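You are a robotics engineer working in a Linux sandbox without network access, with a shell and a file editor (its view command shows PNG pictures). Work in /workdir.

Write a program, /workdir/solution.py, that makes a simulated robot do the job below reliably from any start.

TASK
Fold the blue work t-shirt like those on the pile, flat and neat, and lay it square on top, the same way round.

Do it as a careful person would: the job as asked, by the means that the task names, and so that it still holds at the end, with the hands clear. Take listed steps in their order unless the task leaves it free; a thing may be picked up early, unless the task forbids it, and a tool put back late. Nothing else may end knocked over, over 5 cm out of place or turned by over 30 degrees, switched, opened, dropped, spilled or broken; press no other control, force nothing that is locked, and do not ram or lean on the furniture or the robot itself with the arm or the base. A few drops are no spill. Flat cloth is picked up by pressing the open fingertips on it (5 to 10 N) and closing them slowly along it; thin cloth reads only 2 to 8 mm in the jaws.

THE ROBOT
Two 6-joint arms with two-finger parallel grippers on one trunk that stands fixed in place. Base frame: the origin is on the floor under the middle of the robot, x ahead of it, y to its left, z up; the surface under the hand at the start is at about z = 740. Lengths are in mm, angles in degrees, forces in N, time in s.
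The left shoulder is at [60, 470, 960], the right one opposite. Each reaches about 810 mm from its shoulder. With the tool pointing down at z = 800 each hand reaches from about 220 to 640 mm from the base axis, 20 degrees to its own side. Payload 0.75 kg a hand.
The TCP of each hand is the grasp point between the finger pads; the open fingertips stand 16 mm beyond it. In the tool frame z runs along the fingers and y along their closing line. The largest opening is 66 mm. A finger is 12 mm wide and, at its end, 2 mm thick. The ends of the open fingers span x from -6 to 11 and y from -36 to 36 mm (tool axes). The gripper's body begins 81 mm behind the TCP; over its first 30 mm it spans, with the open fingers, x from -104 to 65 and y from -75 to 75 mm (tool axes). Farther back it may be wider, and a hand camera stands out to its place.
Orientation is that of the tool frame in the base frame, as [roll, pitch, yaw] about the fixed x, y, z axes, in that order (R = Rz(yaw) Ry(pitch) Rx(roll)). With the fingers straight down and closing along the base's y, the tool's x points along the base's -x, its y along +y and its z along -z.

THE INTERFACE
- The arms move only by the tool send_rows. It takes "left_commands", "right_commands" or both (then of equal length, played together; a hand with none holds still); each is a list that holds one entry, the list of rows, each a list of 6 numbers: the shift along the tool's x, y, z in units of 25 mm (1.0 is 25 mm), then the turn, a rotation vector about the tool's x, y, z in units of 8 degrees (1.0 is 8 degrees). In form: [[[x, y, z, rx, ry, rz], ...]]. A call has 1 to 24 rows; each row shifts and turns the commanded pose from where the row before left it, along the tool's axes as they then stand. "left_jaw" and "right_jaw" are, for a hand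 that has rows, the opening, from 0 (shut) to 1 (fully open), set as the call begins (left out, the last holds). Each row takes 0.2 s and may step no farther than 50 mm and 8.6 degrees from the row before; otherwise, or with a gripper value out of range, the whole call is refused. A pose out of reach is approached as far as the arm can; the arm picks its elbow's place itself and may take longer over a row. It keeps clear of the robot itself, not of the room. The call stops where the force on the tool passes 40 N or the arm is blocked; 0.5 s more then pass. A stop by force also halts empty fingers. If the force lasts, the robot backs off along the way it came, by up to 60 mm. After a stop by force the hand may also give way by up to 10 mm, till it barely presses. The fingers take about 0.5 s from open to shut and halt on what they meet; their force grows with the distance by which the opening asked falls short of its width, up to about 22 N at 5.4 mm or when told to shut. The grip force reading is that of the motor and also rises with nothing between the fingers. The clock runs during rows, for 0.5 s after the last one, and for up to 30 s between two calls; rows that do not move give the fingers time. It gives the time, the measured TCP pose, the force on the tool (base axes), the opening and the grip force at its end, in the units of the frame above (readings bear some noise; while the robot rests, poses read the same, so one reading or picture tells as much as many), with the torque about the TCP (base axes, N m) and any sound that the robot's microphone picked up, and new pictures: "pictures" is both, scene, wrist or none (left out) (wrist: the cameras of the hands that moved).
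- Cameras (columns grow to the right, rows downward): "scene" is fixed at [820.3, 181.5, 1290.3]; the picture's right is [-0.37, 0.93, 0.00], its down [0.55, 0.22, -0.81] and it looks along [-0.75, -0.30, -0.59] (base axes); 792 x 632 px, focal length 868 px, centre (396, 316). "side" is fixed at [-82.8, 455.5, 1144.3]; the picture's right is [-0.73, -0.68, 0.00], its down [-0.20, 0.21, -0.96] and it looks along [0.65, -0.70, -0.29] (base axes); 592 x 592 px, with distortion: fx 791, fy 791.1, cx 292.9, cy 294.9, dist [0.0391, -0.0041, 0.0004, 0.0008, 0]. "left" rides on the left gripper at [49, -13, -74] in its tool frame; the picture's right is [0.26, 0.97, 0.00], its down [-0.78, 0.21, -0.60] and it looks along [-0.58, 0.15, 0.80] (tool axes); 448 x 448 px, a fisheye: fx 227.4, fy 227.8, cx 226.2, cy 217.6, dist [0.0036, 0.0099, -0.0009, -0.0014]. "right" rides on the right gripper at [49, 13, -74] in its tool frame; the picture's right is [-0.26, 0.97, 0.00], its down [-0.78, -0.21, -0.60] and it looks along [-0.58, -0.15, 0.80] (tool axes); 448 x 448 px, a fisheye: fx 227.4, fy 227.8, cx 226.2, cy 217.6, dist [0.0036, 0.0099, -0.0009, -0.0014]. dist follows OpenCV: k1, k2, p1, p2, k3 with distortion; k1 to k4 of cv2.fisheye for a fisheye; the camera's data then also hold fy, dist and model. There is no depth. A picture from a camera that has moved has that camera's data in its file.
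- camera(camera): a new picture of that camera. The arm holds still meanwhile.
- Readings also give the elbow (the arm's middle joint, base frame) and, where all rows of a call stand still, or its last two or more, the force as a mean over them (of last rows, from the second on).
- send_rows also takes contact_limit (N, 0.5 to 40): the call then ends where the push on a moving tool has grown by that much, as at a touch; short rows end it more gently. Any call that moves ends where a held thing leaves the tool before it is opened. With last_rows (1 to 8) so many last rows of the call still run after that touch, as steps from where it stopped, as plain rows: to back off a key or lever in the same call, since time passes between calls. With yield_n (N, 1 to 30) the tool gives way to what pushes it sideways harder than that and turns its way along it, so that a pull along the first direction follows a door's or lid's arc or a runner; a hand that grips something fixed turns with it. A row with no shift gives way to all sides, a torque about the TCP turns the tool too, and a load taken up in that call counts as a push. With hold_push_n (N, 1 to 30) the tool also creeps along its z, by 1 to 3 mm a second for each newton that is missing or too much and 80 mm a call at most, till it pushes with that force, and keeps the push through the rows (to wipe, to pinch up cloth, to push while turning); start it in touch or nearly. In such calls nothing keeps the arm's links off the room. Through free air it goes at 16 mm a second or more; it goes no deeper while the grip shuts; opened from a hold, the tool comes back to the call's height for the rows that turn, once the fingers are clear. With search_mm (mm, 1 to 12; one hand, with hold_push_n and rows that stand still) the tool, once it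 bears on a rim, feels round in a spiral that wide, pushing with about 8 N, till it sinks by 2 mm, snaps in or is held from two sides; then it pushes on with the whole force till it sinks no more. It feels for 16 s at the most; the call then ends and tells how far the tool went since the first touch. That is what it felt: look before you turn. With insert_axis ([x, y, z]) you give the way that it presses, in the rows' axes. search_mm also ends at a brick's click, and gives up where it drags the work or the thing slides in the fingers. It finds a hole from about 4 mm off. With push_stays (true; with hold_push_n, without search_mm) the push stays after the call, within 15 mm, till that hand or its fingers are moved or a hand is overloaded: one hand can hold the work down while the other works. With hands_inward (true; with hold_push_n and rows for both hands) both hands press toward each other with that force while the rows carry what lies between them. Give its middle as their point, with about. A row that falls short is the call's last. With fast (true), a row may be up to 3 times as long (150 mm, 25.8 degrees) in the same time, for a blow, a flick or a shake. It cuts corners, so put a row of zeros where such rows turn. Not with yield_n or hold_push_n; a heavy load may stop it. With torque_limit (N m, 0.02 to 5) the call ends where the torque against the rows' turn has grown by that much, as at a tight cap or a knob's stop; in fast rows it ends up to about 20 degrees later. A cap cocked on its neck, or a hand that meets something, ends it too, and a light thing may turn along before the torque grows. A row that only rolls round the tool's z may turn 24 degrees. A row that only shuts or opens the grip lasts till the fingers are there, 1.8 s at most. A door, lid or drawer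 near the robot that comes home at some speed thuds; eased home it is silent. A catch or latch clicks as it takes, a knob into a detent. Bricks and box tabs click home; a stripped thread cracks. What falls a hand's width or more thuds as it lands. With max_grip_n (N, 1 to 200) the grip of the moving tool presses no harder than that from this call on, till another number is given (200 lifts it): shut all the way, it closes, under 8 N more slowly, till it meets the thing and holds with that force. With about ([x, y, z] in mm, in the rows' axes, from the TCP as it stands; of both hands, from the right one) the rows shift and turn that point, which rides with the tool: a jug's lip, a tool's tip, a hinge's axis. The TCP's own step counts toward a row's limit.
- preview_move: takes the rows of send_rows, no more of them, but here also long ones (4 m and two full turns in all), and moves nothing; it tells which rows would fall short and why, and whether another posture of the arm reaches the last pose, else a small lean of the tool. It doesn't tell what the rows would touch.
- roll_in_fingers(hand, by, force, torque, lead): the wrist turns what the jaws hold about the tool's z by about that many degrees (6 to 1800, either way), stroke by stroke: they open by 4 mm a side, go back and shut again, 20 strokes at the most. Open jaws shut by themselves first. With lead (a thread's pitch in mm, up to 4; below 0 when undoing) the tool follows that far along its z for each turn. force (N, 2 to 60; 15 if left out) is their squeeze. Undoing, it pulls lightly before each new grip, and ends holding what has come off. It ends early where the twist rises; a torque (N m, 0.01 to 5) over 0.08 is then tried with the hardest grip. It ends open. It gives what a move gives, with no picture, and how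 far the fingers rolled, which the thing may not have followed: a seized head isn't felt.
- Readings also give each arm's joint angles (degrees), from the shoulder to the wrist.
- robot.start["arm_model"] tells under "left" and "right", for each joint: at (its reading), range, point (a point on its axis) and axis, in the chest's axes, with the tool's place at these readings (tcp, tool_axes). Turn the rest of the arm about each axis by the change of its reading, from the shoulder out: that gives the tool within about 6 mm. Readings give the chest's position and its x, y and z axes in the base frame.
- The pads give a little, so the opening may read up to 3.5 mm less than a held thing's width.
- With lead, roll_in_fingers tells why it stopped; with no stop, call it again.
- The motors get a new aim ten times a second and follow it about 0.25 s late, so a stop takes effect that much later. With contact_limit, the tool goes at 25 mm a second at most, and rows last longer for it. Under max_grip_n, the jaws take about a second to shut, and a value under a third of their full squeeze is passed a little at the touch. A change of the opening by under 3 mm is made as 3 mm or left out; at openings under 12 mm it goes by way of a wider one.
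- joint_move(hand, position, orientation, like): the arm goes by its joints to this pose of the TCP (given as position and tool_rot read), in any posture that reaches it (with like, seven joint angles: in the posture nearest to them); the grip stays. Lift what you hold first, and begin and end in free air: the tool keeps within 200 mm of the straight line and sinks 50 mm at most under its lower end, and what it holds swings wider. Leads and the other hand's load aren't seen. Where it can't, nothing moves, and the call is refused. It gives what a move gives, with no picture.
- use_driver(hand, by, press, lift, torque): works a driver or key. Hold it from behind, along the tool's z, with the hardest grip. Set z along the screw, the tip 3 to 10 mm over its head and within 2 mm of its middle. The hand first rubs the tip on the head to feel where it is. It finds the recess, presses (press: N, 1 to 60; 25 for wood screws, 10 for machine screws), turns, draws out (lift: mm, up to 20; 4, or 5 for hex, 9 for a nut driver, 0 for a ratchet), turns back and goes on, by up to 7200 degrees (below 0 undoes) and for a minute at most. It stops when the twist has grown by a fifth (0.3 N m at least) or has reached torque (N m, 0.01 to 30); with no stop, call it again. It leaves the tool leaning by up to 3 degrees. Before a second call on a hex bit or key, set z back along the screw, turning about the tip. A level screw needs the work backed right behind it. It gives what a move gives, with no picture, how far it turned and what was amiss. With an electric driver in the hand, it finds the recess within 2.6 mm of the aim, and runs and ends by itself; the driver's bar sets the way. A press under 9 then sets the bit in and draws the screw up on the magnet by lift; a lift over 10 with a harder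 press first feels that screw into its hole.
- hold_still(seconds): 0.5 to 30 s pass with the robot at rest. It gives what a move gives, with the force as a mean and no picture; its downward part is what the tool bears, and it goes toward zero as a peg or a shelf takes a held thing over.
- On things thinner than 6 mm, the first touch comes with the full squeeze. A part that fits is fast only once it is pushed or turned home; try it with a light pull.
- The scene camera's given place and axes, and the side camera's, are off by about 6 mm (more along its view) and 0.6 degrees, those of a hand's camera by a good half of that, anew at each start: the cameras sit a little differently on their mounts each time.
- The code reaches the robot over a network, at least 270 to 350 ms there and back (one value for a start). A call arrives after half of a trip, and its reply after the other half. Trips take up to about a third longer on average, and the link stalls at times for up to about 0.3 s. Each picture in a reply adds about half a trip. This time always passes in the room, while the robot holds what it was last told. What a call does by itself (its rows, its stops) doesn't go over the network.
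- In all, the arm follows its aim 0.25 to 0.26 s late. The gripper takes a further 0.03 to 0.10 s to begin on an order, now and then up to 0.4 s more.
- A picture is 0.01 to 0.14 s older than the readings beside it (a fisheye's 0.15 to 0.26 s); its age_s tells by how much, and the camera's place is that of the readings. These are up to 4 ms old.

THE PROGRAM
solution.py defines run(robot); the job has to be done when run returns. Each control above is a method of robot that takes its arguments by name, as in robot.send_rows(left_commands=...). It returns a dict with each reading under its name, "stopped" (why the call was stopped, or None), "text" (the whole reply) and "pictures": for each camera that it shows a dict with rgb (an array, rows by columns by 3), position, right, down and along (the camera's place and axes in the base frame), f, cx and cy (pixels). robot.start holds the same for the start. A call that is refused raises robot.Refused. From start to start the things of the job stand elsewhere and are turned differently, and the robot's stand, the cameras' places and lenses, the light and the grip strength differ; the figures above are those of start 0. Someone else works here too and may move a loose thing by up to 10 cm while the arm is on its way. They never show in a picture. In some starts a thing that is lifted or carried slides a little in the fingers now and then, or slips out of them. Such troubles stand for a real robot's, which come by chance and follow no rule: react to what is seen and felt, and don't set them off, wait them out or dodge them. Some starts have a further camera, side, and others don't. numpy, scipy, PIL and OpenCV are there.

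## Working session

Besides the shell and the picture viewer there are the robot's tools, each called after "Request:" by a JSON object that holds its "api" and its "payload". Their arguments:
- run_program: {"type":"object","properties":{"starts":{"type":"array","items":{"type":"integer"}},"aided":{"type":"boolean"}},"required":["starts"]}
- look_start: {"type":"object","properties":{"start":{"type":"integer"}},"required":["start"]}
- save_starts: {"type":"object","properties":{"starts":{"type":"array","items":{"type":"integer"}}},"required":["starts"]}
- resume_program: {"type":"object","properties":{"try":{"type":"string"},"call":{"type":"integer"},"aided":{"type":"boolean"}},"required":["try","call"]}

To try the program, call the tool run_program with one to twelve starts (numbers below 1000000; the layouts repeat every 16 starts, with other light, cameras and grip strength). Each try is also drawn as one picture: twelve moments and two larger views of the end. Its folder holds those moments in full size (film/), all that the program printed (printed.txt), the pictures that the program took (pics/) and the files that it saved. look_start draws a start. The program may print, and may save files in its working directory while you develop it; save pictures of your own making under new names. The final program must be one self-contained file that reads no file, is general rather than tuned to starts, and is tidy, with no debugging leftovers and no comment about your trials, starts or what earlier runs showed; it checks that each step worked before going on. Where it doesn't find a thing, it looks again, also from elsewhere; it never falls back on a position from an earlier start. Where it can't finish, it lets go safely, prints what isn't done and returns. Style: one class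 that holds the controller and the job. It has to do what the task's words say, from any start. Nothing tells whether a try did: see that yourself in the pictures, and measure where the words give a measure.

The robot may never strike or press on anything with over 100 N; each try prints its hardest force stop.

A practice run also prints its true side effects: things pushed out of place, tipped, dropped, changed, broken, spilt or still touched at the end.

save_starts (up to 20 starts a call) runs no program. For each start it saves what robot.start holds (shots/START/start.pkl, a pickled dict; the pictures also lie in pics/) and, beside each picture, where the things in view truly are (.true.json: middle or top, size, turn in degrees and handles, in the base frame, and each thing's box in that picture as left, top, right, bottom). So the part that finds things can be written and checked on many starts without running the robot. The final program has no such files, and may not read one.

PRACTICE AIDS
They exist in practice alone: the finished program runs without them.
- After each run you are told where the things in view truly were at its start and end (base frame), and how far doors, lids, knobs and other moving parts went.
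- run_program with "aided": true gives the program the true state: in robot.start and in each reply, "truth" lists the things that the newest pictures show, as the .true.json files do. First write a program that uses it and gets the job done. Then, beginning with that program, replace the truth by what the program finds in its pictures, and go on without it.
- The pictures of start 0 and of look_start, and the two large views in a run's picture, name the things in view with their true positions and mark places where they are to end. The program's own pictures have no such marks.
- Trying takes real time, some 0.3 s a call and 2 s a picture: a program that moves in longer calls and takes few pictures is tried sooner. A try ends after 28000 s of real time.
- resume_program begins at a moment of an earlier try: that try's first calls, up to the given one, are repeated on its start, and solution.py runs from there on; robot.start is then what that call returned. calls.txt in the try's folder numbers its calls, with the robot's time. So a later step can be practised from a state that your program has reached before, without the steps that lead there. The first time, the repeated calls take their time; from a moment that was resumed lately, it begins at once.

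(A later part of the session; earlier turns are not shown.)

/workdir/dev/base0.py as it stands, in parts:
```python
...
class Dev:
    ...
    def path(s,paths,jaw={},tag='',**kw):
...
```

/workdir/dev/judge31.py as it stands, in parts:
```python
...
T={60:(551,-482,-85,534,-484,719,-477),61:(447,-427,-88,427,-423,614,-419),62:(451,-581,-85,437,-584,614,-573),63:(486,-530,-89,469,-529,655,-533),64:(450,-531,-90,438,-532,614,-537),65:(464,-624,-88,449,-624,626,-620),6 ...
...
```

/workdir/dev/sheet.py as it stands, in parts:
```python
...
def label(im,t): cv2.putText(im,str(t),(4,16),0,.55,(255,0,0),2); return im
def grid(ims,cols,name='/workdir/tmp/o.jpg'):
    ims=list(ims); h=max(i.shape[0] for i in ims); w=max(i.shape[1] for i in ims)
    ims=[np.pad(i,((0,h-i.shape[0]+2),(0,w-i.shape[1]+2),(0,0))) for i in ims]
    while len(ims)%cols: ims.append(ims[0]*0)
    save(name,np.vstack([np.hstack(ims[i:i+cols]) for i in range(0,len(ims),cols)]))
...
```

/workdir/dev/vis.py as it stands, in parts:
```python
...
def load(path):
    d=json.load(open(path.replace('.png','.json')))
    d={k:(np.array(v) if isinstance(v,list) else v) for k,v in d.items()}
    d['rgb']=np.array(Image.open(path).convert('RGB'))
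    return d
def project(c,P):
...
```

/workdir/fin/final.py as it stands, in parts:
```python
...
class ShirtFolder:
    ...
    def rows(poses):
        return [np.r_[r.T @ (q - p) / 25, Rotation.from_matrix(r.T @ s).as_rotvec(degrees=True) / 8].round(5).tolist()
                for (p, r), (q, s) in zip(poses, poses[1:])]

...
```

```bash
cd /workdir; sed -n 421,900p solution.py
```

```text
                normals *= np.sign(pixel)[:, None]
                slope = np.zeros((len(xy), 2, len(unknowns)))
                own = (self.joint_error.get(view["name"]), self.mount_error[view["name"]], view["play"])
                for k, (array, i, _) in enumerate(unknowns):
                    if any(array is a for a in own):
                        array[i] += 1e-3
                        slope[:, :, k] = (self.on_plane(view, rays) - xy) / 1e-3
                        array[i] -= 1e-3
                keys = np.c_[xy, normals * gate * 1.2, kind * 1000]
                seen.append((xy, normals, 0.5 + 0.3 * pixel ** 2, slope, keys, cKDTree(keys)))
            matrix, push = np.diag(firmness), -firmness * [a[i] for a, i, _ in unknowns]
            for first in seen:
                for second in seen:
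                    if first is second:
                        continue
                    distance, j = second[5].query(first[4], distance_upper_bound=gate + 3)
                    i = np.flatnonzero(np.isfinite(distance))
                    j = j[i]
                    gap = np.sum((first[0][i] - second[0][j]) * second[1][j], 1)
                    rows = np.einsum("na,nak->nk", second[1][j], first[3][i] - second[3][j])
                    noise = first[2][i] + second[2][j]
                    weight = 1 / (noise * (1 + gap ** 2 / (noise + (gate / 4) ** 2)) * 3 * len(seen))
                    matrix += (rows.T * weight) @ rows
                    push -= (rows.T * weight) @ gap
            for (array, i, _), change in zip(unknowns, np.linalg.solve(matrix, push)):
                array[i] += change
        self.goal = {h: self.true_tip(h, *self.aim[h]) for h in HANDS}


    # ---- finding the shirts

    def prints_in(self, view):
        """The ray through the middle of each whole chest print in a picture."""
        colours = view["colours"]
        labels = ndimage.label(ndimage.binary_fill_holes(ndimage.binary_closing(colours.print > 0.5)))[0]
        found = []
        for label in np.flatnonzero(np.bincount(labels.ravel())[1:] > 40) + 1:
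            blob = labels == label
            ring = ndimage.binary_dilation(blob, iterations=4) & ~ndimage.binary_dilation(blob)
            rays = self.rays(view["picture"], np.argwhere(blob)[:, ::-1].astype(float))
            hull = cv2.moments(cv2.convexHull(self.on_plane(view, rays).astype("f4")))
            if colours.inside[ring].all() and colours.dark[ring].mean() < 0.02 and 1500 < hull["m00"] < 7500:
                middle = lifted(np.array([hull["m10"], hull["m01"]]) / hull["m00"], CLOTH)
                found.append(unit(middle - self.camera_pose(view)[0]))
        return found

    def prints(self, views, height, doubt):
        """The places of the chest prints, whose height is known to within the given doubt."""
        groups = []
        for view in (v for v in views if v["name"] in HANDS):
            origin = self.camera_pose(view)[0]
            for ray in (r for r in self.prints_in(view) if r[2] < -0.5):
                spot = origin + ray * (height - origin[2]) / ray[2]
                group = next((g for g in groups if np.linalg.norm(g[0][2] - spot) < 150), None)
                if group is None:
                    groups.append(group := [])
                group.append((origin, ray, spot))
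        places = []
        for group in groups:
            matrix, push = np.outer(UP, UP) * (2 / doubt) ** 2, height * UP * (2 / doubt) ** 2
            for origin, ray, _ in group:
                across = (np.eye(3) - np.outer(ray, ray)) * ray[2] ** 2
                matrix, push = matrix + across, push + across @ origin
            places.append(np.linalg.solve(matrix, push))
        return places

    def top_view(self, views, height):
        """The cloth and the prints on a grid at this height, each cell from the steepest clear views."""
        points = np.dstack([GRID, np.full(GRID.shape[:2], height)])
        total = np.zeros(points.shape)
        for view in (v for v in views if v["name"] in HANDS):
            colours = view["colours"]
            hidden = ndimage.binary_dilation(ndimage.binary_opening(colours.dark, iterations=2), iterations=3)
            clear = colours.inside * np.where(hidden, 0.01, 1)
            layers = np.dstack([colours.cloth * colours.vivid * ~hidden, colours.print, clear])
            u, v = self.pixels(view, points)
            layers = cv2.remap(layers.astype("f4"), u.astype("f4"), v.astype("f4"), cv2.INTER_LINEAR)
            weight = layers[..., 2] ** 4 * unit(self.camera_pose(view)[0] - points)[..., 2] ** 14
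            total += np.dstack([layers[..., 0], layers[..., 1], np.ones_like(weight)]) * weight[..., None]
        return total[..., 0] / (total[..., 2] + 1e-60) > 0.5, total[..., 1] / (total[..., 2] + 1e-60) > 0.5

    def piece_at(self, views, place, radius, without=None):
        """The garment whose print is at this place: its axes, and its outline measured from the print."""
        cloth, yellow = self.top_view(views, (place[2] + max(CLOTH, place[2] - 16)) / 2)
        distance = np.linalg.norm(GRID - place[:2], axis=-1)
        yellow = ndimage.binary_fill_holes(yellow & (distance < 90))
        cloth = ndimage.binary_fill_holes(cloth | (distance < 90)) & (distance < radius)
        if without is not None:
            cloth &= ~self.covers(without, GRID, 8)
        labels = ndimage.label(ndimage.binary_opening(cloth, iterations=3))[0]
        mask = (labels == labels.flat[np.argmin(distance)]) & (labels > 0)
        mask = ndimage.binary_dilation(mask, iterations=3) & cloth
        if yellow.sum() < 100 or mask.sum() * CELL ** 2 < 50000:
            return None
        rim = GRID[mask & ~ndimage.binary_erosion(mask)]

        def straightness(angle):
            spread = [rim @ heading(angle + quarter) for quarter in (0, 90)]
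            counts = [np.bincount(((s - s.min()) * 2).astype(int)).astype(float) for s in spread]
            return sum(np.sum(ndimage.gaussian_filter1d(c, 5, mode="constant") ** 2) for c in counts)

        angle = max(np.arange(0, 90, 2.0), key=straightness)
        angle = max(angle + np.arange(-2, 2.1, 0.2), key=straightness)
        quarters = angle + np.arange(-180, 180, 90)
        chest = place[:2] - GRID[mask].mean(0)
        triangle = GRID[yellow] @ [1, 1j]
        points_to = np.angle(np.sum((triangle - triangle.mean()) ** 3))
        if np.linalg.norm(chest) > 80:
            angle = max(quarters, key=lambda a: chest @ heading(a))
        else:
            angle = max(quarters, key=lambda a: np.cos(points_to - 3 * np.radians(a)))
        print_angle = angle + (np.degrees(points_to) / 3 - angle + 60) % 120 - 60
        return self.measured(SimpleNamespace(mark=place[:2], top=place[2], print_angle=print_angle, area=GRID[mask]), angle)

    def measured(self, piece, angle):
        piece.angle, piece.up, piece.right = angle, heading(angle), heading(angle - 90)
        piece.cells = (piece.area - piece.mark) @ np.array([piece.up, piece.right]).T
        middle = piece.cells[np.abs(piece.cells[:, 1]) < 120]
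        piece.low, piece.high = self.extent(piece, 0, -100, 100)[0], np.percentile(middle[:, 0], 99.97) + 2
        piece.sides = self.extent(piece, 1, piece.low + 30, piece.high - 70)
        piece.length, piece.width = piece.high - piece.low, np.ptp(piece.sides)
        piece.middle = self.spot(piece, (piece.low + piece.high) / 2, piece.sides.mean())
        return piece

    def by_collar(self, piece):
        """The same garment with its axis taken from the print and, if that shows, from the middle of the collar."""
        piece = self.measured(piece, piece.print_angle)
        tips = []
        for side in (-1, 1):
            cells = piece.cells[np.abs(piece.cells[:, 1] - 75 * side) < 55]
            tips.append(cells[cells[:, 0] > cells[:, 0].max() - 4].mean(0))
        up, right = np.mean(tips, 0)
        if 130 < np.linalg.norm(tips[0] - tips[1]) < 175 and 175 < up < 225:
            return self.measured(piece, piece.angle - 0.6 * bearing((up, right)))
        return piece

    def carried_with(self, pile, before, now):
        """The pile after a print that lies on it has gone from one pose to another."""
        change = now.print_angle - before.print_angle
        mark = now.mark + turn(UP, change)[:2, :2] @ (pile.mark - before.mark)
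        return self.placed(pile, mark - self.push.creep * (now.mark - before.mark), pile.angle + change)

    def placed(self, piece, mark, angle):
        """The same outline with its print at another place."""
        piece = SimpleNamespace(**vars(piece) | dict(mark=mark, angle=angle, up=heading(angle), right=heading(angle - 90)))
        piece.middle = self.spot(piece, (piece.low + piece.high) / 2, piece.sides.mean())
        return piece

    @staticmethod
    def extent(piece, axis, low, high):
        """The outline's usual least and greatest value on one axis (0 up, 1 right), within a band on the other."""
        band = np.floor((piece.cells[:, 1 - axis] - low) / (2 * CELL)).astype(int)
        rows = [piece.cells[band == i, axis] for i in range(int((high - low) / (2 * CELL)))]
        ends = [(row.min() - CELL / 2, row.max() + CELL / 2) for row in rows if len(row)]
        return np.median(ends, 0) if ends else np.zeros(2)

    @staticmethod
    def spot(piece, up, right):
        return piece.mark + up * piece.up + right * piece.right

    @staticmethod
    def covers(piece, points, margin):
        offset = points - piece.middle
        return ((np.abs(offset @ piece.up) < piece.length / 2 + margin)
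                & (np.abs(offset @ piece.right) < piece.width / 2 + margin))


    # ---- looking

    def eye_pose(self, hand, xy, yaw):
        """A pose whose camera has a clear view of the table around this point."""
        out = bearing(lifted(xy, 0) - self.shoulder[hand])
        for lean in range(0, 60, 2):
            axes = tool_axes(yaw, lean, out)
            tip = lifted(xy, CLOTH) - 390 * axes[:, 2]
            if self.reachable(hand, tip, axes):
                break
        return tip, axes

    def look(self, poses):
        self.move(poses, hold=2, jaw=1.0, pictures="wrist")
        return self.views()

    def look_down(self, places, yaws=(0, 65)):
        if self.goal[next(iter(places))][1][1, 1] < 0.8:
            yaws = yaws[::-1]
        return [view for yaw in yaws for view in self.look(
            {hand: self.eye_pose(hand, xy, -SIDE[hand] * yaw) for hand, xy in places.items()})]

    def find(self, name, places, near, height, doubt=3, radius=265, without=None, views=(), look=True):
        """Measures the garment near the given point, looking from elsewhere until it shows.

        Without look, the given views are first tried alone.
        """
        views = list(views)
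        for shift, yaws in (((0, 0), (0, 65)), ((-60, 90), (30, -25)), ((60, -90), (50, -10))):
            if look:
                views += self.look_down({hand: np.add(xy, shift) for hand, xy in places.items()}, yaws)
            look = True
            marks = [p for p in self.prints(views, height, doubt) if np.linalg.norm(p[:2] - near) < 220]
            if marks:
                piece = self.piece_at(views, min(marks, key=lambda p: np.linalg.norm(p[:2] - near)), radius, without)
                if piece:
                    return piece
        raise Unfinished(f"I can't make out the {name}")

    def find_folded(self, name, middle, height, hands=HANDS, **options):
        hand = "left" if middle[1] > 0 and "left" in hands else "right"
        return self.find(name, {hand: middle}, middle, height, **options)

    def find_shirt(self, mark, height=CLOTH + 3, **options):
        """The open or halved shirt, whose print is near this point."""
        places = {"left": mark + [0, 40], "right": mark - [0, 260]}
        shirt = self.find("shirt", places, mark, height, radius=620, without=self.pile, **options)
        return shirt if shirt.length > 520 else self.by_collar(shirt)

    def survey(self):
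        """Finds the shirt and the pile, and learns the arms' and cameras' errors from the pictures."""
        views = self.views()
        for x, y, z, yaw, lean in ((380, 230, 1090, 0, -8), (500, 200, 980, 45, 10), (380, 250, 920, 75, 0),
                                   (560, 230, 920, -10, 15), (440, 450, 1110, 0, 0)):
            views += self.look({h: (np.array([x, SIDE[h] * y - 30, z]), tool_axes(-SIDE[h] * yaw, lean)) for h in HANDS})
        elsewhere = [(400, 330), (560, 560), (330, 620)]
        while len(marks := self.prints(views, TABLE + 20, 10)) < 2:
            if not elsewhere:
                raise Unfinished("I can't find both the shirt and the pile")
            x, y = elsewhere.pop(0)
            views += self.look_down({hand: (x, SIDE[hand] * y) for hand in HANDS})
        shirt, pile = sorted((mark[:2] for mark in marks), key=lambda xy: abs(xy[1]))[:2]
        way, apart = unit(shirt - pile), np.linalg.norm(shirt - pile)
        self.calibrate(views, lambda xy: np.abs((xy - pile) @ way - (apart + 460) / 2) < (apart + 140) / 2)
        self.pile = self.topmost = self.find_folded("pile", pile, TABLE + 31, views=views)
        return self.find_shirt(shirt, CLOTH, views=views, look=False)

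    # ---- handling cloth

    def pinch(self, spots, yaw, surface=CLOTH, leans=(0,), thickness=ONE_LAYER, mark=None):
        """Presses the open fingertips on the cloth at these spots and closes them, if the print is still at its mark."""
        hands, drift = list(spots), {hand: 0.0 for hand in spots}

        def over(height):
            return {h: (poses[h][0] + UP * (self.level[h] + rim[h] + height) - drift[h], poses[h][1]) for h in hands}

        if mark is not None:
            self.check_unmoved(spots, yaw / 2, mark)
        for lean in leans:
            poses = {hand: self.pinch_pose(hand, spots[hand], yaw, surface, lean) for hand in hands}
            if all(poses.values()):
                rim = {hand: 8.5 * abs(axes[2, 0]) for hand, (_, axes) in poses.items()}
                if self.is_clear(over(80), over(-14)):
                    break
        else:
            raise Unfinished("the shirt lies out of reach")
        self.move(over(80), jaw=1.0)
        for push, least in ((8, thickness), (10, thickness), (12, ONE_LAYER)):
            self.descend(over(26), jaw=1.0)
            drift = {h: (self.tip_pose(h)[0] - self.goal[h][0]) * [1, 1, 0] for h in poses}
            self.move(over(-4), step=14)
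            for _ in range(3):
                lack = {h: np.clip((push - self.reading[h + "_wrist_force"][2]) / 1.2, 0, 5) for h in hands}
                if max(lack.values()) < 1.2:
                    break
                self.move({h: (self.goal[h][0] - UP * lack[h], self.goal[h][1]) for h in hands})
            if surface == CLOTH:
                self.level.update({h: np.clip(self.tip_pose(h)[0][2] - rim[h] - CLOTH, -8, 8) for h in hands})
            self.move(self.shifted(hands, 0), hold=1, jaw=0, max_grip_n=GRIP)
            for hand in hands:
                self.goal[hand] = lifted(self.goal[hand][0] + drift[hand], surface), self.goal[hand][1]
            hands = [hand for hand in hands if not self.holds(hand, least)]
            if not hands:
                return
            self.move(self.shifted(hands, -2 * UP), jaw=1.0)
            self.move(over(45))
        raise Missed("the fingers don't catch the cloth")

    def check_unmoved(self, spots, yaw, mark):
        """Looks from just above the spots whether the print is still at its mark."""
        back = min(0, max((mark - spot) @ heading(yaw) for spot in spots.values())) * heading(yaw)
        views = self.look({hand: (lifted(spot + back, CLOTH + 200), tool_axes(yaw)) for hand, spot in spots.items()})
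        shifts = [np.linalg.norm(p[:2] - mark) for p in self.prints(views, CLOTH + 3, 3)]
        if shifts and 25 < min(shifts) < 160:
            raise Missed("the shirt keeps being moved")

    def holds(self, hand, least=ONE_LAYER):
        return least < self.reading[hand + "_gripper_width"] < 15

    def carry(self, legs, step, failure=Unfinished):
        if not self.move(*legs, step=step):
            raise failure("the arms were stopped while they carried the shirt")
        if not all(self.holds(hand) for hand in legs[0]):
            raise failure("the shirt slipped from the fingers")

    def release(self, hands, away=(0, 0), opening=0.3):
        away = lifted(away, 0)
        self.move(self.shifted(hands, 0), jaw=opening)
        self.move(self.shifted(hands, 8 * away + 10 * UP), self.shifted(hands, 12 * away + 70 * UP), step=25)

    def let_go(self):
        """Lowers whatever the hands still hold, opens them and lifts them clear."""

        def between_heights(hands, low, high):
            return {h: (lifted(tip, np.clip(tip[2], low, high)), axes) for h, (tip, axes) in self.goal.items() if h in hands}

        holding = [hand for hand in HANDS if self.holds(hand)]
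        if holding:
            self.move(between_heights(holding, 0, TABLE + 90))
            self.release(holding)
        self.move(between_heights(HANDS, TABLE + 150, np.inf), jaw=1.0)

    def rest(self, hands=HANDS):
        self.move({hand: self.rest_pose(hand) for hand in hands})

    @staticmethod
    def rest_pose(hand):
        return np.array([380.0, 380.0 * SIDE[hand], 1080.0]), tool_axes()

    # ---- sliding the pile

    def push_pile(self, middle, angle, hands):
        """Pushes the pile by one side along a bend toward this place, and returns how far it should have gone.

        A push ends early where the bend changes, the arm's reach ends, or the place is near enough for a last look.
        """
        pile = self.pile
        way = middle - pile.middle
        side = 90 * np.sign(way @ heading(angle + 90))
        length = np.linalg.norm(way)
        askew = (bearing(way) - pile.angle - side + 180) % 360 - 180
        last_turn = np.clip(angle - pile.angle, -BEND * length, BEND * length)
        bow = np.clip(6 * askew - 3 * last_turn, abs(last_turn) - BEND * length, BEND * length - abs(last_turn))
        shares = np.linspace(0, 1, int(length / 16) + 2)
        facings = pile.angle + side + last_turn * shares + bow * shares * (1 - shares)
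        levers = FRICTION_RADIUS ** 2 * np.radians(last_turn + bow * (1 - 2 * shares)) / length
        track = np.vstack([[0, 0], np.cumsum(heading((facings[1:] + facings[:-1]) / 2).T, 0)])
        track = pile.middle + track * (way @ heading(angle + side)) / (track[-1] @ heading(angle + side))
        count = np.sum((np.abs(levers - levers[0]) < 50) & ((length < 250) | (length * (1 - shares) > 130)))
        count = max(count, min(len(track), 7))
        lever = levers[:count].mean()

        def pose(hand, i, back=0.0, height=0.0):
            tip = track[i] - (pile.width / 2 + 6 + back) * heading(facings[i]) + lever * heading(facings[i] - 90)
            return lifted(tip, TABLE + 13 + self.level[hand] + height), tool_axes(facings[i], self.push.lean, facings[i])

        def strain(hand, i, back=0.0):
            return self.limits(hand, *self.motor_pose(hand, *pose(hand, i, back)))[0]

        def pushing(i, back=0.0):
            """Joint friction leaves an arm that draws in lower than one that reaches out."""
            reach = [np.linalg.norm(pose(hand, i, b)[0] - self.shoulder[hand]) for b in (40, 0)]
            return pose(hand, i, back, 6 * np.clip((reach[0] - reach[1]) / 8, 0, 1))

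        hand = min(hands, key=lambda h: max(strain(h, 0, 28), strain(h, min(5, count - 1))))
        last = max(i for i in range(count) if i == 0 or strain(hand, i) < 25)
        self.move({h: pose(h, 0, 28, 130) if h == hand else self.rest_pose(h) for h in hands}, jaw=1.0)
        self.descend({hand: pose(hand, 0, 28)}, step=30)
        self.follow({hand: [pushing(0, 14)] + [pushing(i) for i in (*range(0, last, self.push.pace), last)]}, hold=1)
        away = -lifted(heading(facings[last]), 0)
        self.move(self.shifted([hand], 30 * away + 8 * UP), self.shifted([hand], 45 * away + 130 * UP), step=30)
        return track[last] - pile.middle

    def find_pile(self, shift, hands):
        """Follows the pile by the print on its top."""
        seen = self.find_folded("pile", self.topmost.mark + shift, self.topmost.top, hands)
        self.pile, self.topmost = self.carried_with(self.pile, self.topmost, seen), seen

    def slide_pile(self, middle, angle, hands):
        way = np.sign(middle[1] - self.pile.middle[1])
        for _ in range(6):
            if (middle[1] - self.pile.middle[1]) * way < 13:
                break
            self.find_pile(self.push_pile(middle + [0, way * self.push.beyond], angle, hands), hands)
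        if np.linalg.norm(middle - self.pile.middle) > 45:
            raise Unfinished("the pile doesn't slide to its place")

    # ---- the steps of the job

    def draw_within_reach(self, shirt):
        """Draws the open shirt along by its neck until both hands can take it by the waist."""
        shift = WAIST_Y - self.spot(shirt, self.pile.low, 0)[1]
        if shift < 25:
            return shirt
        self.rest(["right"])
        self.pinch({"left": self.spot(shirt, 125, 0)}, shirt.angle, mark=shirt.mark)
        end = np.array([10, shift - 18, self.level["left"]])
        self.carry([self.shifted(["left"], s) for s in (22 * UP, end + 22 * UP, end)], 25, Missed)
        self.release(["left"], opening=1.0)
        return self.find_shirt(shirt.mark + [0, shift])

    def fold_across(self, shirt):
        """Hangs the shirt by its waist and lays it down aslant, where both arms reach, with the hem half underneath."""
        line = self.pile.low - 3
        seams = self.extent(shirt, 1, line - 40, line + 40) + WAIST_INSET
        hem = [self.extent(shirt, 0, right - 25, right + 25)[0] for right in (-150, 0, 110)]
        spots = {"right": self.spot(shirt, line + hem[0] - hem[1], seams[0]),
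                 "left": self.spot(shirt, line + hem[2] - hem[1], seams[1])}
        self.pinch(spots, shirt.angle - 90, leans=(10, 0), mark=shirt.mark)
        grips = {hand: turn(UP, -shirt.angle) @ self.goal[hand][1] for hand in HANDS}
        hang = self.pile.length - 10
        taken, start, slant = np.array([FRONT, spots["right"][1]]), CROSS_FOLD_FROM, CROSS_FOLD_ANGLE

        def held(near, angle, height, slack=0):
            tips = {"right": near, "left": near + (WAIST_SPAN - slack) * heading(angle - 90)}
            tips = {h: lifted(tips[h], CLOTH + height + self.level[h]) for h in HANDS}
            return {h: self.pitched(h, tips[h], turn(UP, angle) @ grips[h], angle - 90, 45) for h in HANDS}

        def laying(way, height):
            return held(start - way * heading(slant), slant, height)

        self.carry([self.shifted(HANDS, 40 * UP)], 30, Missed)
        self.carry([held(taken + [0, 20], 90, 110, 50), held(taken + [0, 40], 90, hang - 40, 20),
                    held((taken + start) / 2 + 20, (90 + slant) / 2, hang + 30), laying(0, hang + 28)], 30)
        way = hang + 17
        self.carry([laying(8, hang - 15), laying(way - 35, 45), laying(way, 16)], 24)
        self.release(HANDS, -heading(slant))
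        shirt = self.find_shirt(start - (way - 140) * heading(slant) + WAIST_SPAN / 2 * heading(slant - 90))
        if abs(shirt.length - self.pile.length) > 45:
            raise Unfinished("the cross fold hasn't come out")
        return shirt

    def take_by_side(self, shirt):
        """Pinches the halved shirt at both ends of the line of its near side fold."""
        line = -self.pile.width / 2
        low = self.extent(shirt, 0, line - 20, line + 40)[0]
        span = max(shirt.high - 95 - low - 22, 236)
        spots = {"right": self.spot(shirt, low + 22, line - 15), "left": self.spot(shirt, low + 22 + span, line - 7)}
        self.pinch(spots, shirt.angle, CLOTH + 3, leans=(25, 17, 9), thickness=TWO_LAYERS, mark=shirt.mark)
        hold = SimpleNamespace(start=spots["right"], angle=shirt.angle, span=span, middle=(shirt.high - low) / 2 - 22,
                               axes={hand: turn(UP, -shirt.angle) @ self.goal[hand][1] for hand in HANDS})
        self.carry([self.held(hold, hold.start, hold.angle, CLOTH + 25)], 24, Missed)
        return hold

    def held(self, hold, start, angle, height, rise=0):
        """Both hands' poses with the held line running from this point and height toward this bearing."""
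        tips = {"right": lifted(start, height),
                "left": lifted(start + np.sqrt(hold.span ** 2 - rise ** 2) * heading(angle), height + rise)}
        return {h: (tips[h] + UP * self.level[h], turn(UP, angle) @ hold.axes[h]) for h in HANDS}

    def draw_aside(self, hold):
        """Draws the shirt to the left, out of the pile's way; the right hand lets go and the left one keeps its hold."""
        hold.start, hold.angle = ASIDE, ASIDE_ANGLE
        self.carry([self.held(hold, hold.start + [20, -10], hold.angle, CLOTH + 25),
                    self.held(hold, hold.start, hold.angle, CLOTH + 14)], 24)
        self.move(self.shifted(["right"], -14 * UP), hold=1)
        self.move(self.shifted(["right"], lifted(33 * heading(hold.angle + 90), 0)), step=14, hold=1, jaw=1.0)
        hold.left_at = self.tip_pose("right")[0][:2]
        self.move(self.shifted(["right"], 80 * UP), step=25)

    def fold_sides(self, hold, pile):
        """Hangs the halved shirt by one fold line and lays it on the pile so that both sides end underneath."""
        self.pinch({"right": hold.left_at}, hold.angle, CLOTH + 3, leans=(25, 17, 9), thickness=TWO_LAYERS)
        hold.axes["right"] = turn(UP, -hold.angle) @ self.goal["right"][1]
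        hold.span += 10
        (near, far), wide = pile.sides, pile.width
        middle = (pile.low + pile.high + hold.span) / 2 - hold.middle

        def held(start, angle, height, rise=0):
            poses = self.held(hold, start, angle, height, rise)
            return {hand: self.pitched(hand, *pose, angle) for hand, pose in poses.items()}

        def above(side, height, waist, collar):
            """The held line over the pile; each end lies so far to the right of this side and over this height."""
            right, rise = np.subtract(collar, waist)
            along = np.sqrt(hold.span ** 2 - right ** 2 - rise ** 2)
            return held(self.spot(pile, middle - along / 2, side + waist[0]), pile.angle - bearing((along, right)),
                        pile.top + height + waist[1], rise)

        self.carry([held(hold.start - [10, 0], hold.angle, CLOTH + 70),
                    held(hold.start - [15, 20], hold.angle - 5, CLOTH + 330),
                    held(hold.start - [30, 60], (hold.angle + pile.angle) / 2, CLOTH + 500),
                    above(far, wide, *HANGING)], 32)
        self.carry([above(far, wide, *ends) for ends in LOWERING], 22)
        self.carry([above(far, wide, *ends) for ends in TURNING] + [above(near, 0, *ends) for ends in LANDING], 22)
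        self.release(HANDS, -pile.right)
        self.move(self.shifted(["left"], 80 * UP), {"left": self.rest_pose("left")})

    def pat_flat(self, pile):
        """Presses the side folds down with the open fingertips."""
        left, right = pile.sides
        for up, across in ((45, left + 30), (45, right - 70), (45, right - 45), (45, right - 22),
                           (150, right - 28), (255, right - 28)):
```

```bash
cd /workdir; sed -n 900,962p solution.py; sed -n 1,14p runs/031_start68/calls.txt | cut -c1-250; cat runs/031_start68/pics/135_right.json; ls runs/031_start68/pics/*.png | xargs -n1 basename | tr '\n' ' '
```

```text
                           (150, right - 28), (255, right - 28)):
            tip = self.spot(pile, pile.low + up, across)
            axes = tool_axes(90, 12, bearing(lifted(tip, 0) - self.shoulder["right"]))
            top = lifted(tip, pile.top + self.level["right"])
            self.move(*[{"right": (top + height * UP, axes)} for height in (95, 38, 17, 17, 95)], step=30, jaw=1.0)

    def check_fold(self, pile):
        """Measures the folded shirt against its place on the pile, and returns what is amiss."""
        shirt = self.find_folded("folded shirt", pile.mark, pile.top + 22, doubt=8)
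        self.topmost, self.push = shirt, LOADED_PUSH
        outline = (shirt.area - pile.mark) @ np.array([pile.up, pile.right]).T
        beyond = np.r_[[pile.low, pile.sides[0]] - outline.min(0), outline.max(0) - [pile.high, pile.sides[1]]]
        offset = (shirt.mark - pile.mark) @ np.array([pile.up, pile.right]).T
        faults = []
        if beyond.max() > 25:
            faults.append("the shirt sticks out past the pile")
        if np.abs(offset).max() > 25 or abs(shirt.print_angle - pile.angle) > 10:
            faults.append("the shirt doesn't lie square on the pile")
        return faults

    def surely(self, step, shirt):
        """Does a step, and begins it anew from a fresh look where the shirt has moved or escapes the fingers."""
        for _ in range(2):
            try:
                return step(shirt)
            except Missed:
                self.let_go()
                shirt = self.find_shirt(shirt.mark)
        return step(shirt)

    def fold_onto_pile(self):
        shirt = self.surely(self.draw_within_reach, self.survey())
        shirt = self.surely(self.fold_across, shirt)
        hold = self.surely(self.take_by_side, shirt)
        self.draw_aside(hold)
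        self.find_pile(0, ["right"])
        self.home = self.pile
        self.slide_pile(PILE_PLACE, 0.0, ["right"])
        allowance = LOADED_PUSH.creep * np.linalg.norm(self.home.middle - self.pile.middle)
        target = self.placed(self.pile, self.spot(self.pile, 0, -allowance), self.pile.angle)
        self.fold_sides(hold, target)
        self.pat_flat(target)
        return self.check_fold(target)

    def put_pile_back(self):
        if self.home is not None:
            self.slide_pile(self.home.middle, self.home.angle, HANDS)
        self.rest()

    def work(self):
        faults = []
        for part in (self.fold_onto_pile, self.put_pile_back):
            try:
                faults += part() or []
            except (Unfinished, self.robot.Refused) as error:
                faults.append(str(error))
                self.let_go()
                self.rest()
        print("Not done: " + "; ".join(faults) if faults else "The shirt lies folded on the pile.")


def run(robot):
    ShirtFolder(robot).work()
1 2.1 s send_rows
2 5.2 s send_rows
3 7.9 s send_rows
4 12.0 s send_rows
5 15.3 s send_rows
6 18.5 s send_rows
7 21.8 s send_rows
8 26.5 s send_rows
9 29.1 s send_rows
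10 29.7 s preview_move
11 31.7 s send_rows
12 33.0 s send_rows
13 34.4 s send_rows
14 35.5 s send_rows
{"position": [432.2, -527.2, 1212.2], "right": [0.2384, 0.9696, -0.0543], "down": [0.7809, -0.1581, 0.6042], "along": [0.5773, -0.1865, -0.7949], "f": 227.4, "cx": 226.2, "cy": 217.6, "fy": 227.8, "dist": [0.0036, 0.0099, -0.0009, -0.0014], "model": "fisheye", "age_s": 0.186}000_left.png 000_right.png 000_scene.png 000_side.png 001_left.png 001_right.png 002_left.png 002_right.png 004_left.png 004_right.png 005_left.png 005_right.png 007_left.png 007_right.png 008_right.png 010_right.png 013_left.png 025_left.png 025_right.png 027_left.png 027_right.png 028_left.png 028_right.png 048_left.png 048_right.png 050_left.png 050_right.png 051_left.png 051_right.png 068_right.png 070_right.png 077_right.png 078_right.png 085_right.png 086_right.png 112_right.png 114_right.png 120_right.png 121_right.png 127_right.png 128_right.png 134_right.png 135_right.png 
```

Request:
{"api": "save_starts", "payload": {"starts": [60,61,62,63,64,65,66,67,68,69,70,71]}}

```text
shots/60: start.pkl, pics/000_scene.true.json, pics/000_right.true.json, pics/000_left.true.json, pics/000_side.true.json
shots/61: start.pkl, pics/000_scene.true.json, pics/000_right.true.json, pics/000_left.true.json, pics/000_side.true.json
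shots/62: start.pkl, pics/000_scene.true.json, pics/000_right.true.json, pics/000_left.true.json, pics/000_side.true.json
shots/63: start.pkl, pics/000_scene.true.json, pics/000_right.true.json, pics/000_left.true.json, pics/000_side.true.json
shots/64: start.pkl, pics/000_scene.true.json, pics/000_right.true.json, pics/000_left.true.json, pics/000_side.true.json
shots/65: start.pkl, pics/000_scene.true.json, pics/000_right.true.json, pics/000_left.true.json, pics/000_side.true.json
shots/66: start.pkl, pics/000_scene.true.json, pics/000_right.true.json, pics/000_left.true.json, pics/000_side.true.json
shots/67: start.pkl, pics/000_scene.true.json, pics/000_right.true.json, pics/000_left.true.json, pics/000_side.true.json
shots/68: start.pkl, pics/000_scene.true.json, pics/000_right.true.json, pics/000_left.true.json, pics/000_side.true.json
shots/69: start.pkl, pics/000_scene.true.json, pics/000_right.true.json, pics/000_left.true.json, pics/000_side.true.json
shots/70: start.pkl, pics/000_scene.true.json, pics/000_right.true.json, pics/000_left.true.json, pics/000_side.true.json
shots/71: start.pkl, pics/000_scene.true.json, pics/000_right.true.json, pics/000_left.true.json, pics/000_side.true.json
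```

```bash
cd /workdir; python3 - <<'E'
import json,glob
for k in range(60,72):
    seen={}
    for f in glob.glob(f'shots/{k}/pics/*.true.json'):
        d=json.load(open(f))
        d=d if isinstance(d,list) else d.get('things',d)
        for t in d:
            key=json.dumps({a:b for a,b in t.items() if 'box' not in a})
            if 'fold' in t.get('name',''): seen[key]=1
    print(k); [print('   ',s[:330]) for s in seen]
    import os
    print('   ',[os.path.basename(f)[:3] for f in sorted(glob.glob(f'runs/031_start{k}/pics/*_right.png'))][:10])
E
```

```text
60
    ['000', '001', '002', '004', '005', '007', '008', '010', '027', '029']
61
    {"name": "folded blue t-shirt", "centre": [447.0, -428.0, 769.0], "size": [286.0, 372.0, 20.0], "yaw": -88.0, "tilt": 0, "foot_top_z": [760.0, 779.0]}
    {"name": "folded blue t-shirt", "centre": [441.0, -423.0, 750.0], "size": [286.0, 372.0, 20.0], "yaw": -91.0, "tilt": 0, "foot_top_z": [740.0, 760.0]}
    ['000', '001', '002', '004', '005', '007', '008', '010', '011', '029']
62
    {"name": "folded blue t-shirt", "centre": [444.0, -588.0, 769.0], "size": [286.0, 372.0, 20.0], "yaw": -86.0, "tilt": 0, "foot_top_z": [760.0, 779.0]}
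    {"name": "folded blue t-shirt", "centre": [438.0, -583.0, 750.0], "size": [286.0, 372.0, 20.0], "yaw": -89.0, "tilt": 0, "foot_top_z": [740.0, 760.0]}
    ['000', '001', '002', '004', '005', '007', '008', '010', '026', '028']
63
    ['000', '001', '002', '004', '005', '007', '008', '010', '028', '030']
64
    {"name": "folded blue t-shirt", "centre": [447.0, -536.0, 769.0], "size": [286.0, 372.0, 20.0], "yaw": -88.0, "tilt": 0, "foot_top_z": [760.0, 779.0]}
    {"name": "folded blue t-shirt", "centre": [440.0, -530.0, 750.0], "size": [286.0, 372.0, 20.0], "yaw": -91.0, "tilt": 0, "foot_top_z": [740.0, 760.0]}
    ['000', '001', '002', '003', '005', '006', '008', '009', '025', '027']
65
    {"name": "folded blue t-shirt", "centre": [466.0, -627.0, 769.0], "size": [286.0, 372.0, 20.0], "yaw": -87.0, "tilt": 0, "foot_top_z": [760.0, 779.0]}
    {"name": "folded blue t-shirt", "centre": [460.0, -621.0, 750.0], "size": [286.0, 372.0, 20.0], "yaw": -90.0, "tilt": 0, "foot_top_z": [740.0, 760.0]}
    ['000', '001', '002', '004', '005', '007', '008', '010', '011', '013']
66
    {"name": "folded blue t-shirt", "centre": [450.0, -526.0, 769.0], "size": [286.0, 372.0, 20.0], "yaw": -87.0, "tilt": 0, "foot_top_z": [760.0, 779.0]}
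    {"name": "folded blue t-shirt", "centre": [444.0, -521.0, 750.0], "size": [286.0, 372.0, 20.0], "yaw": -90.0, "tilt": 0, "foot_top_z": [740.0, 760.0]}
    ['000', '001', '002', '004', '005', '007', '008', '010', '025', '027']
67
    {"name": "folded blue t-shirt", "centre": [476.0, -575.0, 769.0], "size": [286.0, 372.0, 20.0], "yaw": -88.0, "tilt": 0, "foot_top_z": [760.0, 779.0]}
    ['000', '001', '002', '004', '005', '007', '008', '010', '026', '028']
68
    ['000', '001', '002', '004', '005', '007', '008', '010', '025', '027']
69
    {"name": "folded blue t-shirt", "centre": [516.0, -625.0, 769.0], "size": [286.0, 372.0, 20.0], "yaw": -90.0, "tilt": 0, "foot_top_z": [760.0, 779.0]}
    {"name": "folded blue t-shirt", "centre": [510.0, -619.0, 750.0], "size": [286.0, 372.0, 20.0], "yaw": -92.0, "tilt": 0, "foot_top_z": [740.0, 760.0]}
    ['000', '001', '002', '004', '005', '007', '008', '010', '027', '029']
70
    {"name": "folded blue t-shirt", "centre": [456.0, -632.0, 769.0], "size": [286.0, 372.0, 20.0], "yaw": -91.0, "tilt": 0, "foot_top_z": [760.0, 779.0]}
    {"name": "folded blue t-shirt", "centre": [450.0, -627.0, 750.0], "size": [286.0, 372.0, 20.0], "yaw": -94.0, "tilt": 0, "foot_top_z": [740.0, 760.0]}
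    ['000', '001', '002', '004', '005', '007', '008', '010', '027', '029']
71
    ['000', '001', '002', '004', '005', '007', '008', '010', '027', '029']
```

```bash
cd /workdir/dev; cat > judge31c.py <<'E'
import sys; sys.path.insert(0,'/workdir/dev')
from sheet import *
from judge31 import T
S={61:(447,-428,-88),62:(444,-588,-86),64:(447,-536,-88),65:(466,-627,-87),66:(450,-526,-87),67:(476,-575,-88),69:(516,-625,-90),70:(456,-632,-91)}
def plan(c,x,y,yaw,z):
    a=np.radians(yaw+90); up=np.array([np.cos(a),np.sin(a),0]); lf=np.array([-np.sin(a),np.cos(a),0])
    i,j=np.mgrid[0:540,0:460]
    P=np.array([x,y,z])+(270-i)[...,None]*up+(230-j)[...,None]*lf
    u,v,ok=project(c,P)
    return cv2.remap(c['rgb'],u.astype('f4'),v.astype('f4'),cv2.INTER_CUBIC)
def mask(im):
    f=im.astype(float); m=((f[...,2]-f[...,0])>28).astype('u1')
    m=cv2.morphologyEx(m,cv2.MORPH_OPEN,np.ones((5,5)))
    cs,_=cv2.findContours(m,cv2.RETR_EXTERNAL,cv2.CHAIN_APPROX_NONE)
    c=max(cs,key=cv2.contourArea); o=np.zeros_like(m); cv2.drawContours(o,[c],-1,1,-1); return o,c
def logo(im,m):
    y=((im[...,0].astype(int)-im[...,2])>60)&(m>0); r,c=np.nonzero(y)
    M=cv2.moments(cv2.convexHull(np.c_[c,r].astype('f4'))); return np.array([M['m10'],M['m01']])/M['m00'],M['m00']
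def dims(m):
    r,c=np.nonzero(m); rows=np.nonzero(m.sum(1)>140)[0]; cx=int(c.mean())
    b=np.array([np.nonzero(m[i])[0][[0,-1]] for i in range(rows[0]+45,rows[-1]-35)])
    near=np.median([np.nonzero(m[:,j])[0][-1] for j in range(cx-100,cx+100)])
    far=np.median([np.nonzero(m[:,j])[0][0] for j in range(cx-30,cx+30)])
    return np.r_[np.median(b,0),far,near]
out=[]
for k in T:
    fs=sorted(glob.glob(f'/workdir/runs/031_start{k}/pics/*_right.png'))
    A=[load(f) for f in fs[6:8]]; B=[load(f) for f in fs[-2:]]
    e=T[k][:3]; s=S.get(k,e)
    best=None
    for b in B:
        a=max(A,key=lambda a:a['right']@b['right'])
        ia=plan(a,*s,779); ib=plan(b,*e,799)
        (ma,ca),(mb,cb)=mask(ia),mask(ib)
        (la,aa),(lb,ab)=logo(ia,ma),logo(ib,mb)
        d=dims(mb)-dims(ma)
        print(k,'*' if k not in S else ' ','same view %.3f'%(a['right']@b['right']),'cam shift',(b['position']-a['position']).round(),'logo shift (right,near)',(lb-la).round(),'logo scale %.3f'%np.sqrt(ab/aa),'edges out L %+.0f R %+.0f far %+.0f near %+.0f'%(-d[0],d[1],-d[2],d[3]))
        im=ib.copy(); cv2.drawContours(im,[ca],-1,(255,0,0),1); cv2.circle(im,tuple(la.astype(int)),3,(255,0,0),-1)
        sc=mb.sum()+ma.sum()
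        if best is None or abs(b['right'][1])>best[0]: best=(abs(b['right'][1]),im,lb)
    im=best[1]; o=(best[2]-[230,270]).astype(int)
    im=cv2.warpAffine(im,np.array([[1,0,-o[0]-45],[0,1,-o[1]-40]],'f4'),(370,440))
    out.append(label(im,k))
grid(out,4,'/workdir/tmp/j4.jpg')
E
python3 judge31c.py
```

```text
60 * same view 0.999 cam shift [  4. -23.  -0.] logo shift (right,near) [-8.  0.] logo scale 1.032 edges out L +23 R +0 far +2 near +4
60 * same view 1.000 cam shift [  8. -23.  -4.] logo shift (right,near) [-6. -0.] logo scale 1.039 edges out L +21 R +0 far +3 near +4
61   same view 1.000 cam shift [-18.  15.   3.] logo shift (right,near) [-7. -3.] logo scale 1.018 edges out L +15 R -2 far +3 near +7
61   same view 1.000 cam shift [-18.  14.   3.] logo shift (right,near) [-5. -3.] logo scale 1.027 edges out L +15 R -3 far +2 near +8
62   same view 1.000 cam shift [-6. -1.  3.] logo shift (right,near) [2. 7.] logo scale 1.027 edges out L +6 R +5 far -3 near +0
62   same view 1.000 cam shift [-3. -4.  3.] logo shift (right,near) [4. 6.] logo scale 1.028 edges out L +4 R +5 far -3 near +0
63 * same view 1.000 cam shift [19. 45.  2.] logo shift (right,near) [ -6. -11.] logo scale 1.030 edges out L +16 R +1 far +15 near -2
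63 * same view 1.000 cam shift [22. 47.  2.] logo shift (right,near) [ -5. -12.] logo scale 1.034 edges out L +17 R +0 far +16 near -4
64   same view 1.000 cam shift [-8. 16.  0.] logo shift (right,near) [ 5. -2.] logo scale 1.036 edges out L +2 R +7 far +1 near -5
64   same view 1.000 cam shift [-6. 15. -1.] logo shift (right,near) [ 6. -3.] logo scale 1.026 edges out L +2 R +6 far +1 near -6/workdir/dev/judge31c.py:18: RuntimeWarning: invalid value encountered in divide
  M=cv2.moments(cv2.convexHull(np.c_[c,r].astype('f4'))); return np.array([M['m10'],M['m01']])/M['m00'],M['m00']
Traceback (most recent call last):
  File "/workdir/dev/judge31c.py", line 37, in <module>
    print(k,'*' if k not in S else ' ','same view %.3f'%(a['right']@b['right']),'cam shift',(b['position']-a['position']).round(),'logo shift (right,near)',(lb-la).round(),'logo scale %.3f'%np.sqrt(ab/aa),'edges out L %+.0f R %+.0f far %+.0f near %+.0f'%(-d[0],d[1],-d[2],d[3]))
                                                                                                                                                                                                      ~~^~~
ZeroDivisionError: float division by zero
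```

```bash
cd /workdir/dev; python3 - <<'E'
s=open('judge31c.py').read()
s=s.replace("A=[load(f) for f in fs[6:8]]","A=[load(f) for f in fs[5:11] if int(os.path.basename(f)[:3])<20]")
s=s.replace("key=lambda a:a['right']@b['right'])","key=lambda a:1000*a['right']@b['right']-np.linalg.norm(a['position']-b['position']))")
s=s.replace("plan(b,*e,799)","plan(b,*e,808)")
open('judge31c.py','w').write(s)
E
python3 judge31c.py
```

```text
60 * same view 0.999 cam shift [  4. -23.  -0.] logo shift (right,near) [-6.  2.] logo scale 1.009 edges out L +18 R -2 far -4 near +2
60 * same view 1.000 cam shift [  8. -23.  -4.] logo shift (right,near) [-5.  1.] logo scale 1.018 edges out L +18 R -2 far -3 near +2
61   same view 1.000 cam shift [-18.  15.   3.] logo shift (right,near) [-7. -2.] logo scale 0.997 edges out L +12 R -5 far -3 near +4
61   same view 1.000 cam shift [-18.  14.   3.] logo shift (right,near) [-6. -2.] logo scale 1.005 edges out L +13 R -6 far -3 near +6
62   same view 1.000 cam shift [-6. -1.  3.] logo shift (right,near) [3. 7.] logo scale 1.004 edges out L +2 R +3 far -8 near -3
62   same view 1.000 cam shift [-3. -4.  3.] logo shift (right,near) [3. 7.] logo scale 1.010 edges out L +1 R +2 far -8 near -2
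63 * same view 1.000 cam shift [19. 45.  2.] logo shift (right,near) [ -6. -11.] logo scale 1.006 edges out L +13 R -2 far +11 near -6
63 * same view 1.000 cam shift [22. 47.  2.] logo shift (right,near) [ -6. -11.] logo scale 1.013 edges out L +14 R -4 far +11 near -6
64   same view 1.000 cam shift [-8. 16.  0.] logo shift (right,near) [ 5. -2.] logo scale 1.012 edges out L -1 R +5 far -3 near -8
64   same view 1.000 cam shift [-6. 15. -1.] logo shift (right,near) [ 5. -2.] logo scale 1.009 edges out L -0 R +3 far -4 near -8
65   same view 1.000 cam shift [-5. 36.  4.] logo shift (right,near) [ 0. -6.] logo scale 0.999 edges out L +9 R +5 far -2 near -12
65   same view 1.000 cam shift [ 5. 32. 12.] logo shift (right,near) [ 1. -6.] logo scale 1.002 edges out L +9 R +6 far -2 near -10
66   same view 1.000 cam shift [ 2. -0.  3.] logo shift (right,near) [-7.  3.] logo scale 0.984 edges out L +10 R +11 far -6 near +6
66   same view 1.000 cam shift [ 1. -2.  7.] logo shift (right,near) [-6.  3.] logo scale 0.994 edges out L +10 R +10 far -6 near +6
67   same view 1.000 cam shift [15. -6.  1.] logo shift (right,near) [ 1. -8.] logo scale 0.989 edges out L +9 R +4 far +5 near -8
67   same view 1.000 cam shift [19. -7.  2.] logo shift (right,near) [ 2. -9.] logo scale 0.991 edges out L +9 R +2 far +5 near -8
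68 * same view 0.999 cam shift [19. 32.  3.] logo shift (right,near) [  3. -12.] logo scale 0.987 edges out L +6 R -2 far +12 near -8
68 * same view 1.000 cam shift [10. 32. -9.] logo shift (right,near) [  5. -13.] logo scale 1.012 edges out L +6 R -3 far +10 near -6
69   same view 1.000 cam shift [ 8. 32.  5.] logo shift (right,near) [-5.  0.] logo scale 1.012 edges out L +6 R +0 far -2 near -2
69   same view 1.000 cam shift [13. 32.  2.] logo shift (right,near) [-4. -0.] logo scale 1.020 edges out L +7 R -2 far -3 near -2
70   same view 1.000 cam shift [-28.  16.   2.] logo shift (right,near) [-0. 14.] logo scale 0.989 edges out L +2 R +1 far -16 near +3
70   same view 1.000 cam shift [-25.  16.   3.] logo shift (right,near) [ 0. 13.] logo scale 0.989 edges out L +3 R +1 far -17 near +1
71 * same view 1.000 cam shift [ 5. 17.  2.] logo shift (right,near) [-3. -1.] logo scale 0.998 edges out L +11 R -6 far -5 near +0
71 * same view 1.000 cam shift [ 8. 14.  1.] logo shift (right,near) [-4. -2.] logo scale 1.005 edges out L +11 R -9 far -5 near +0
```

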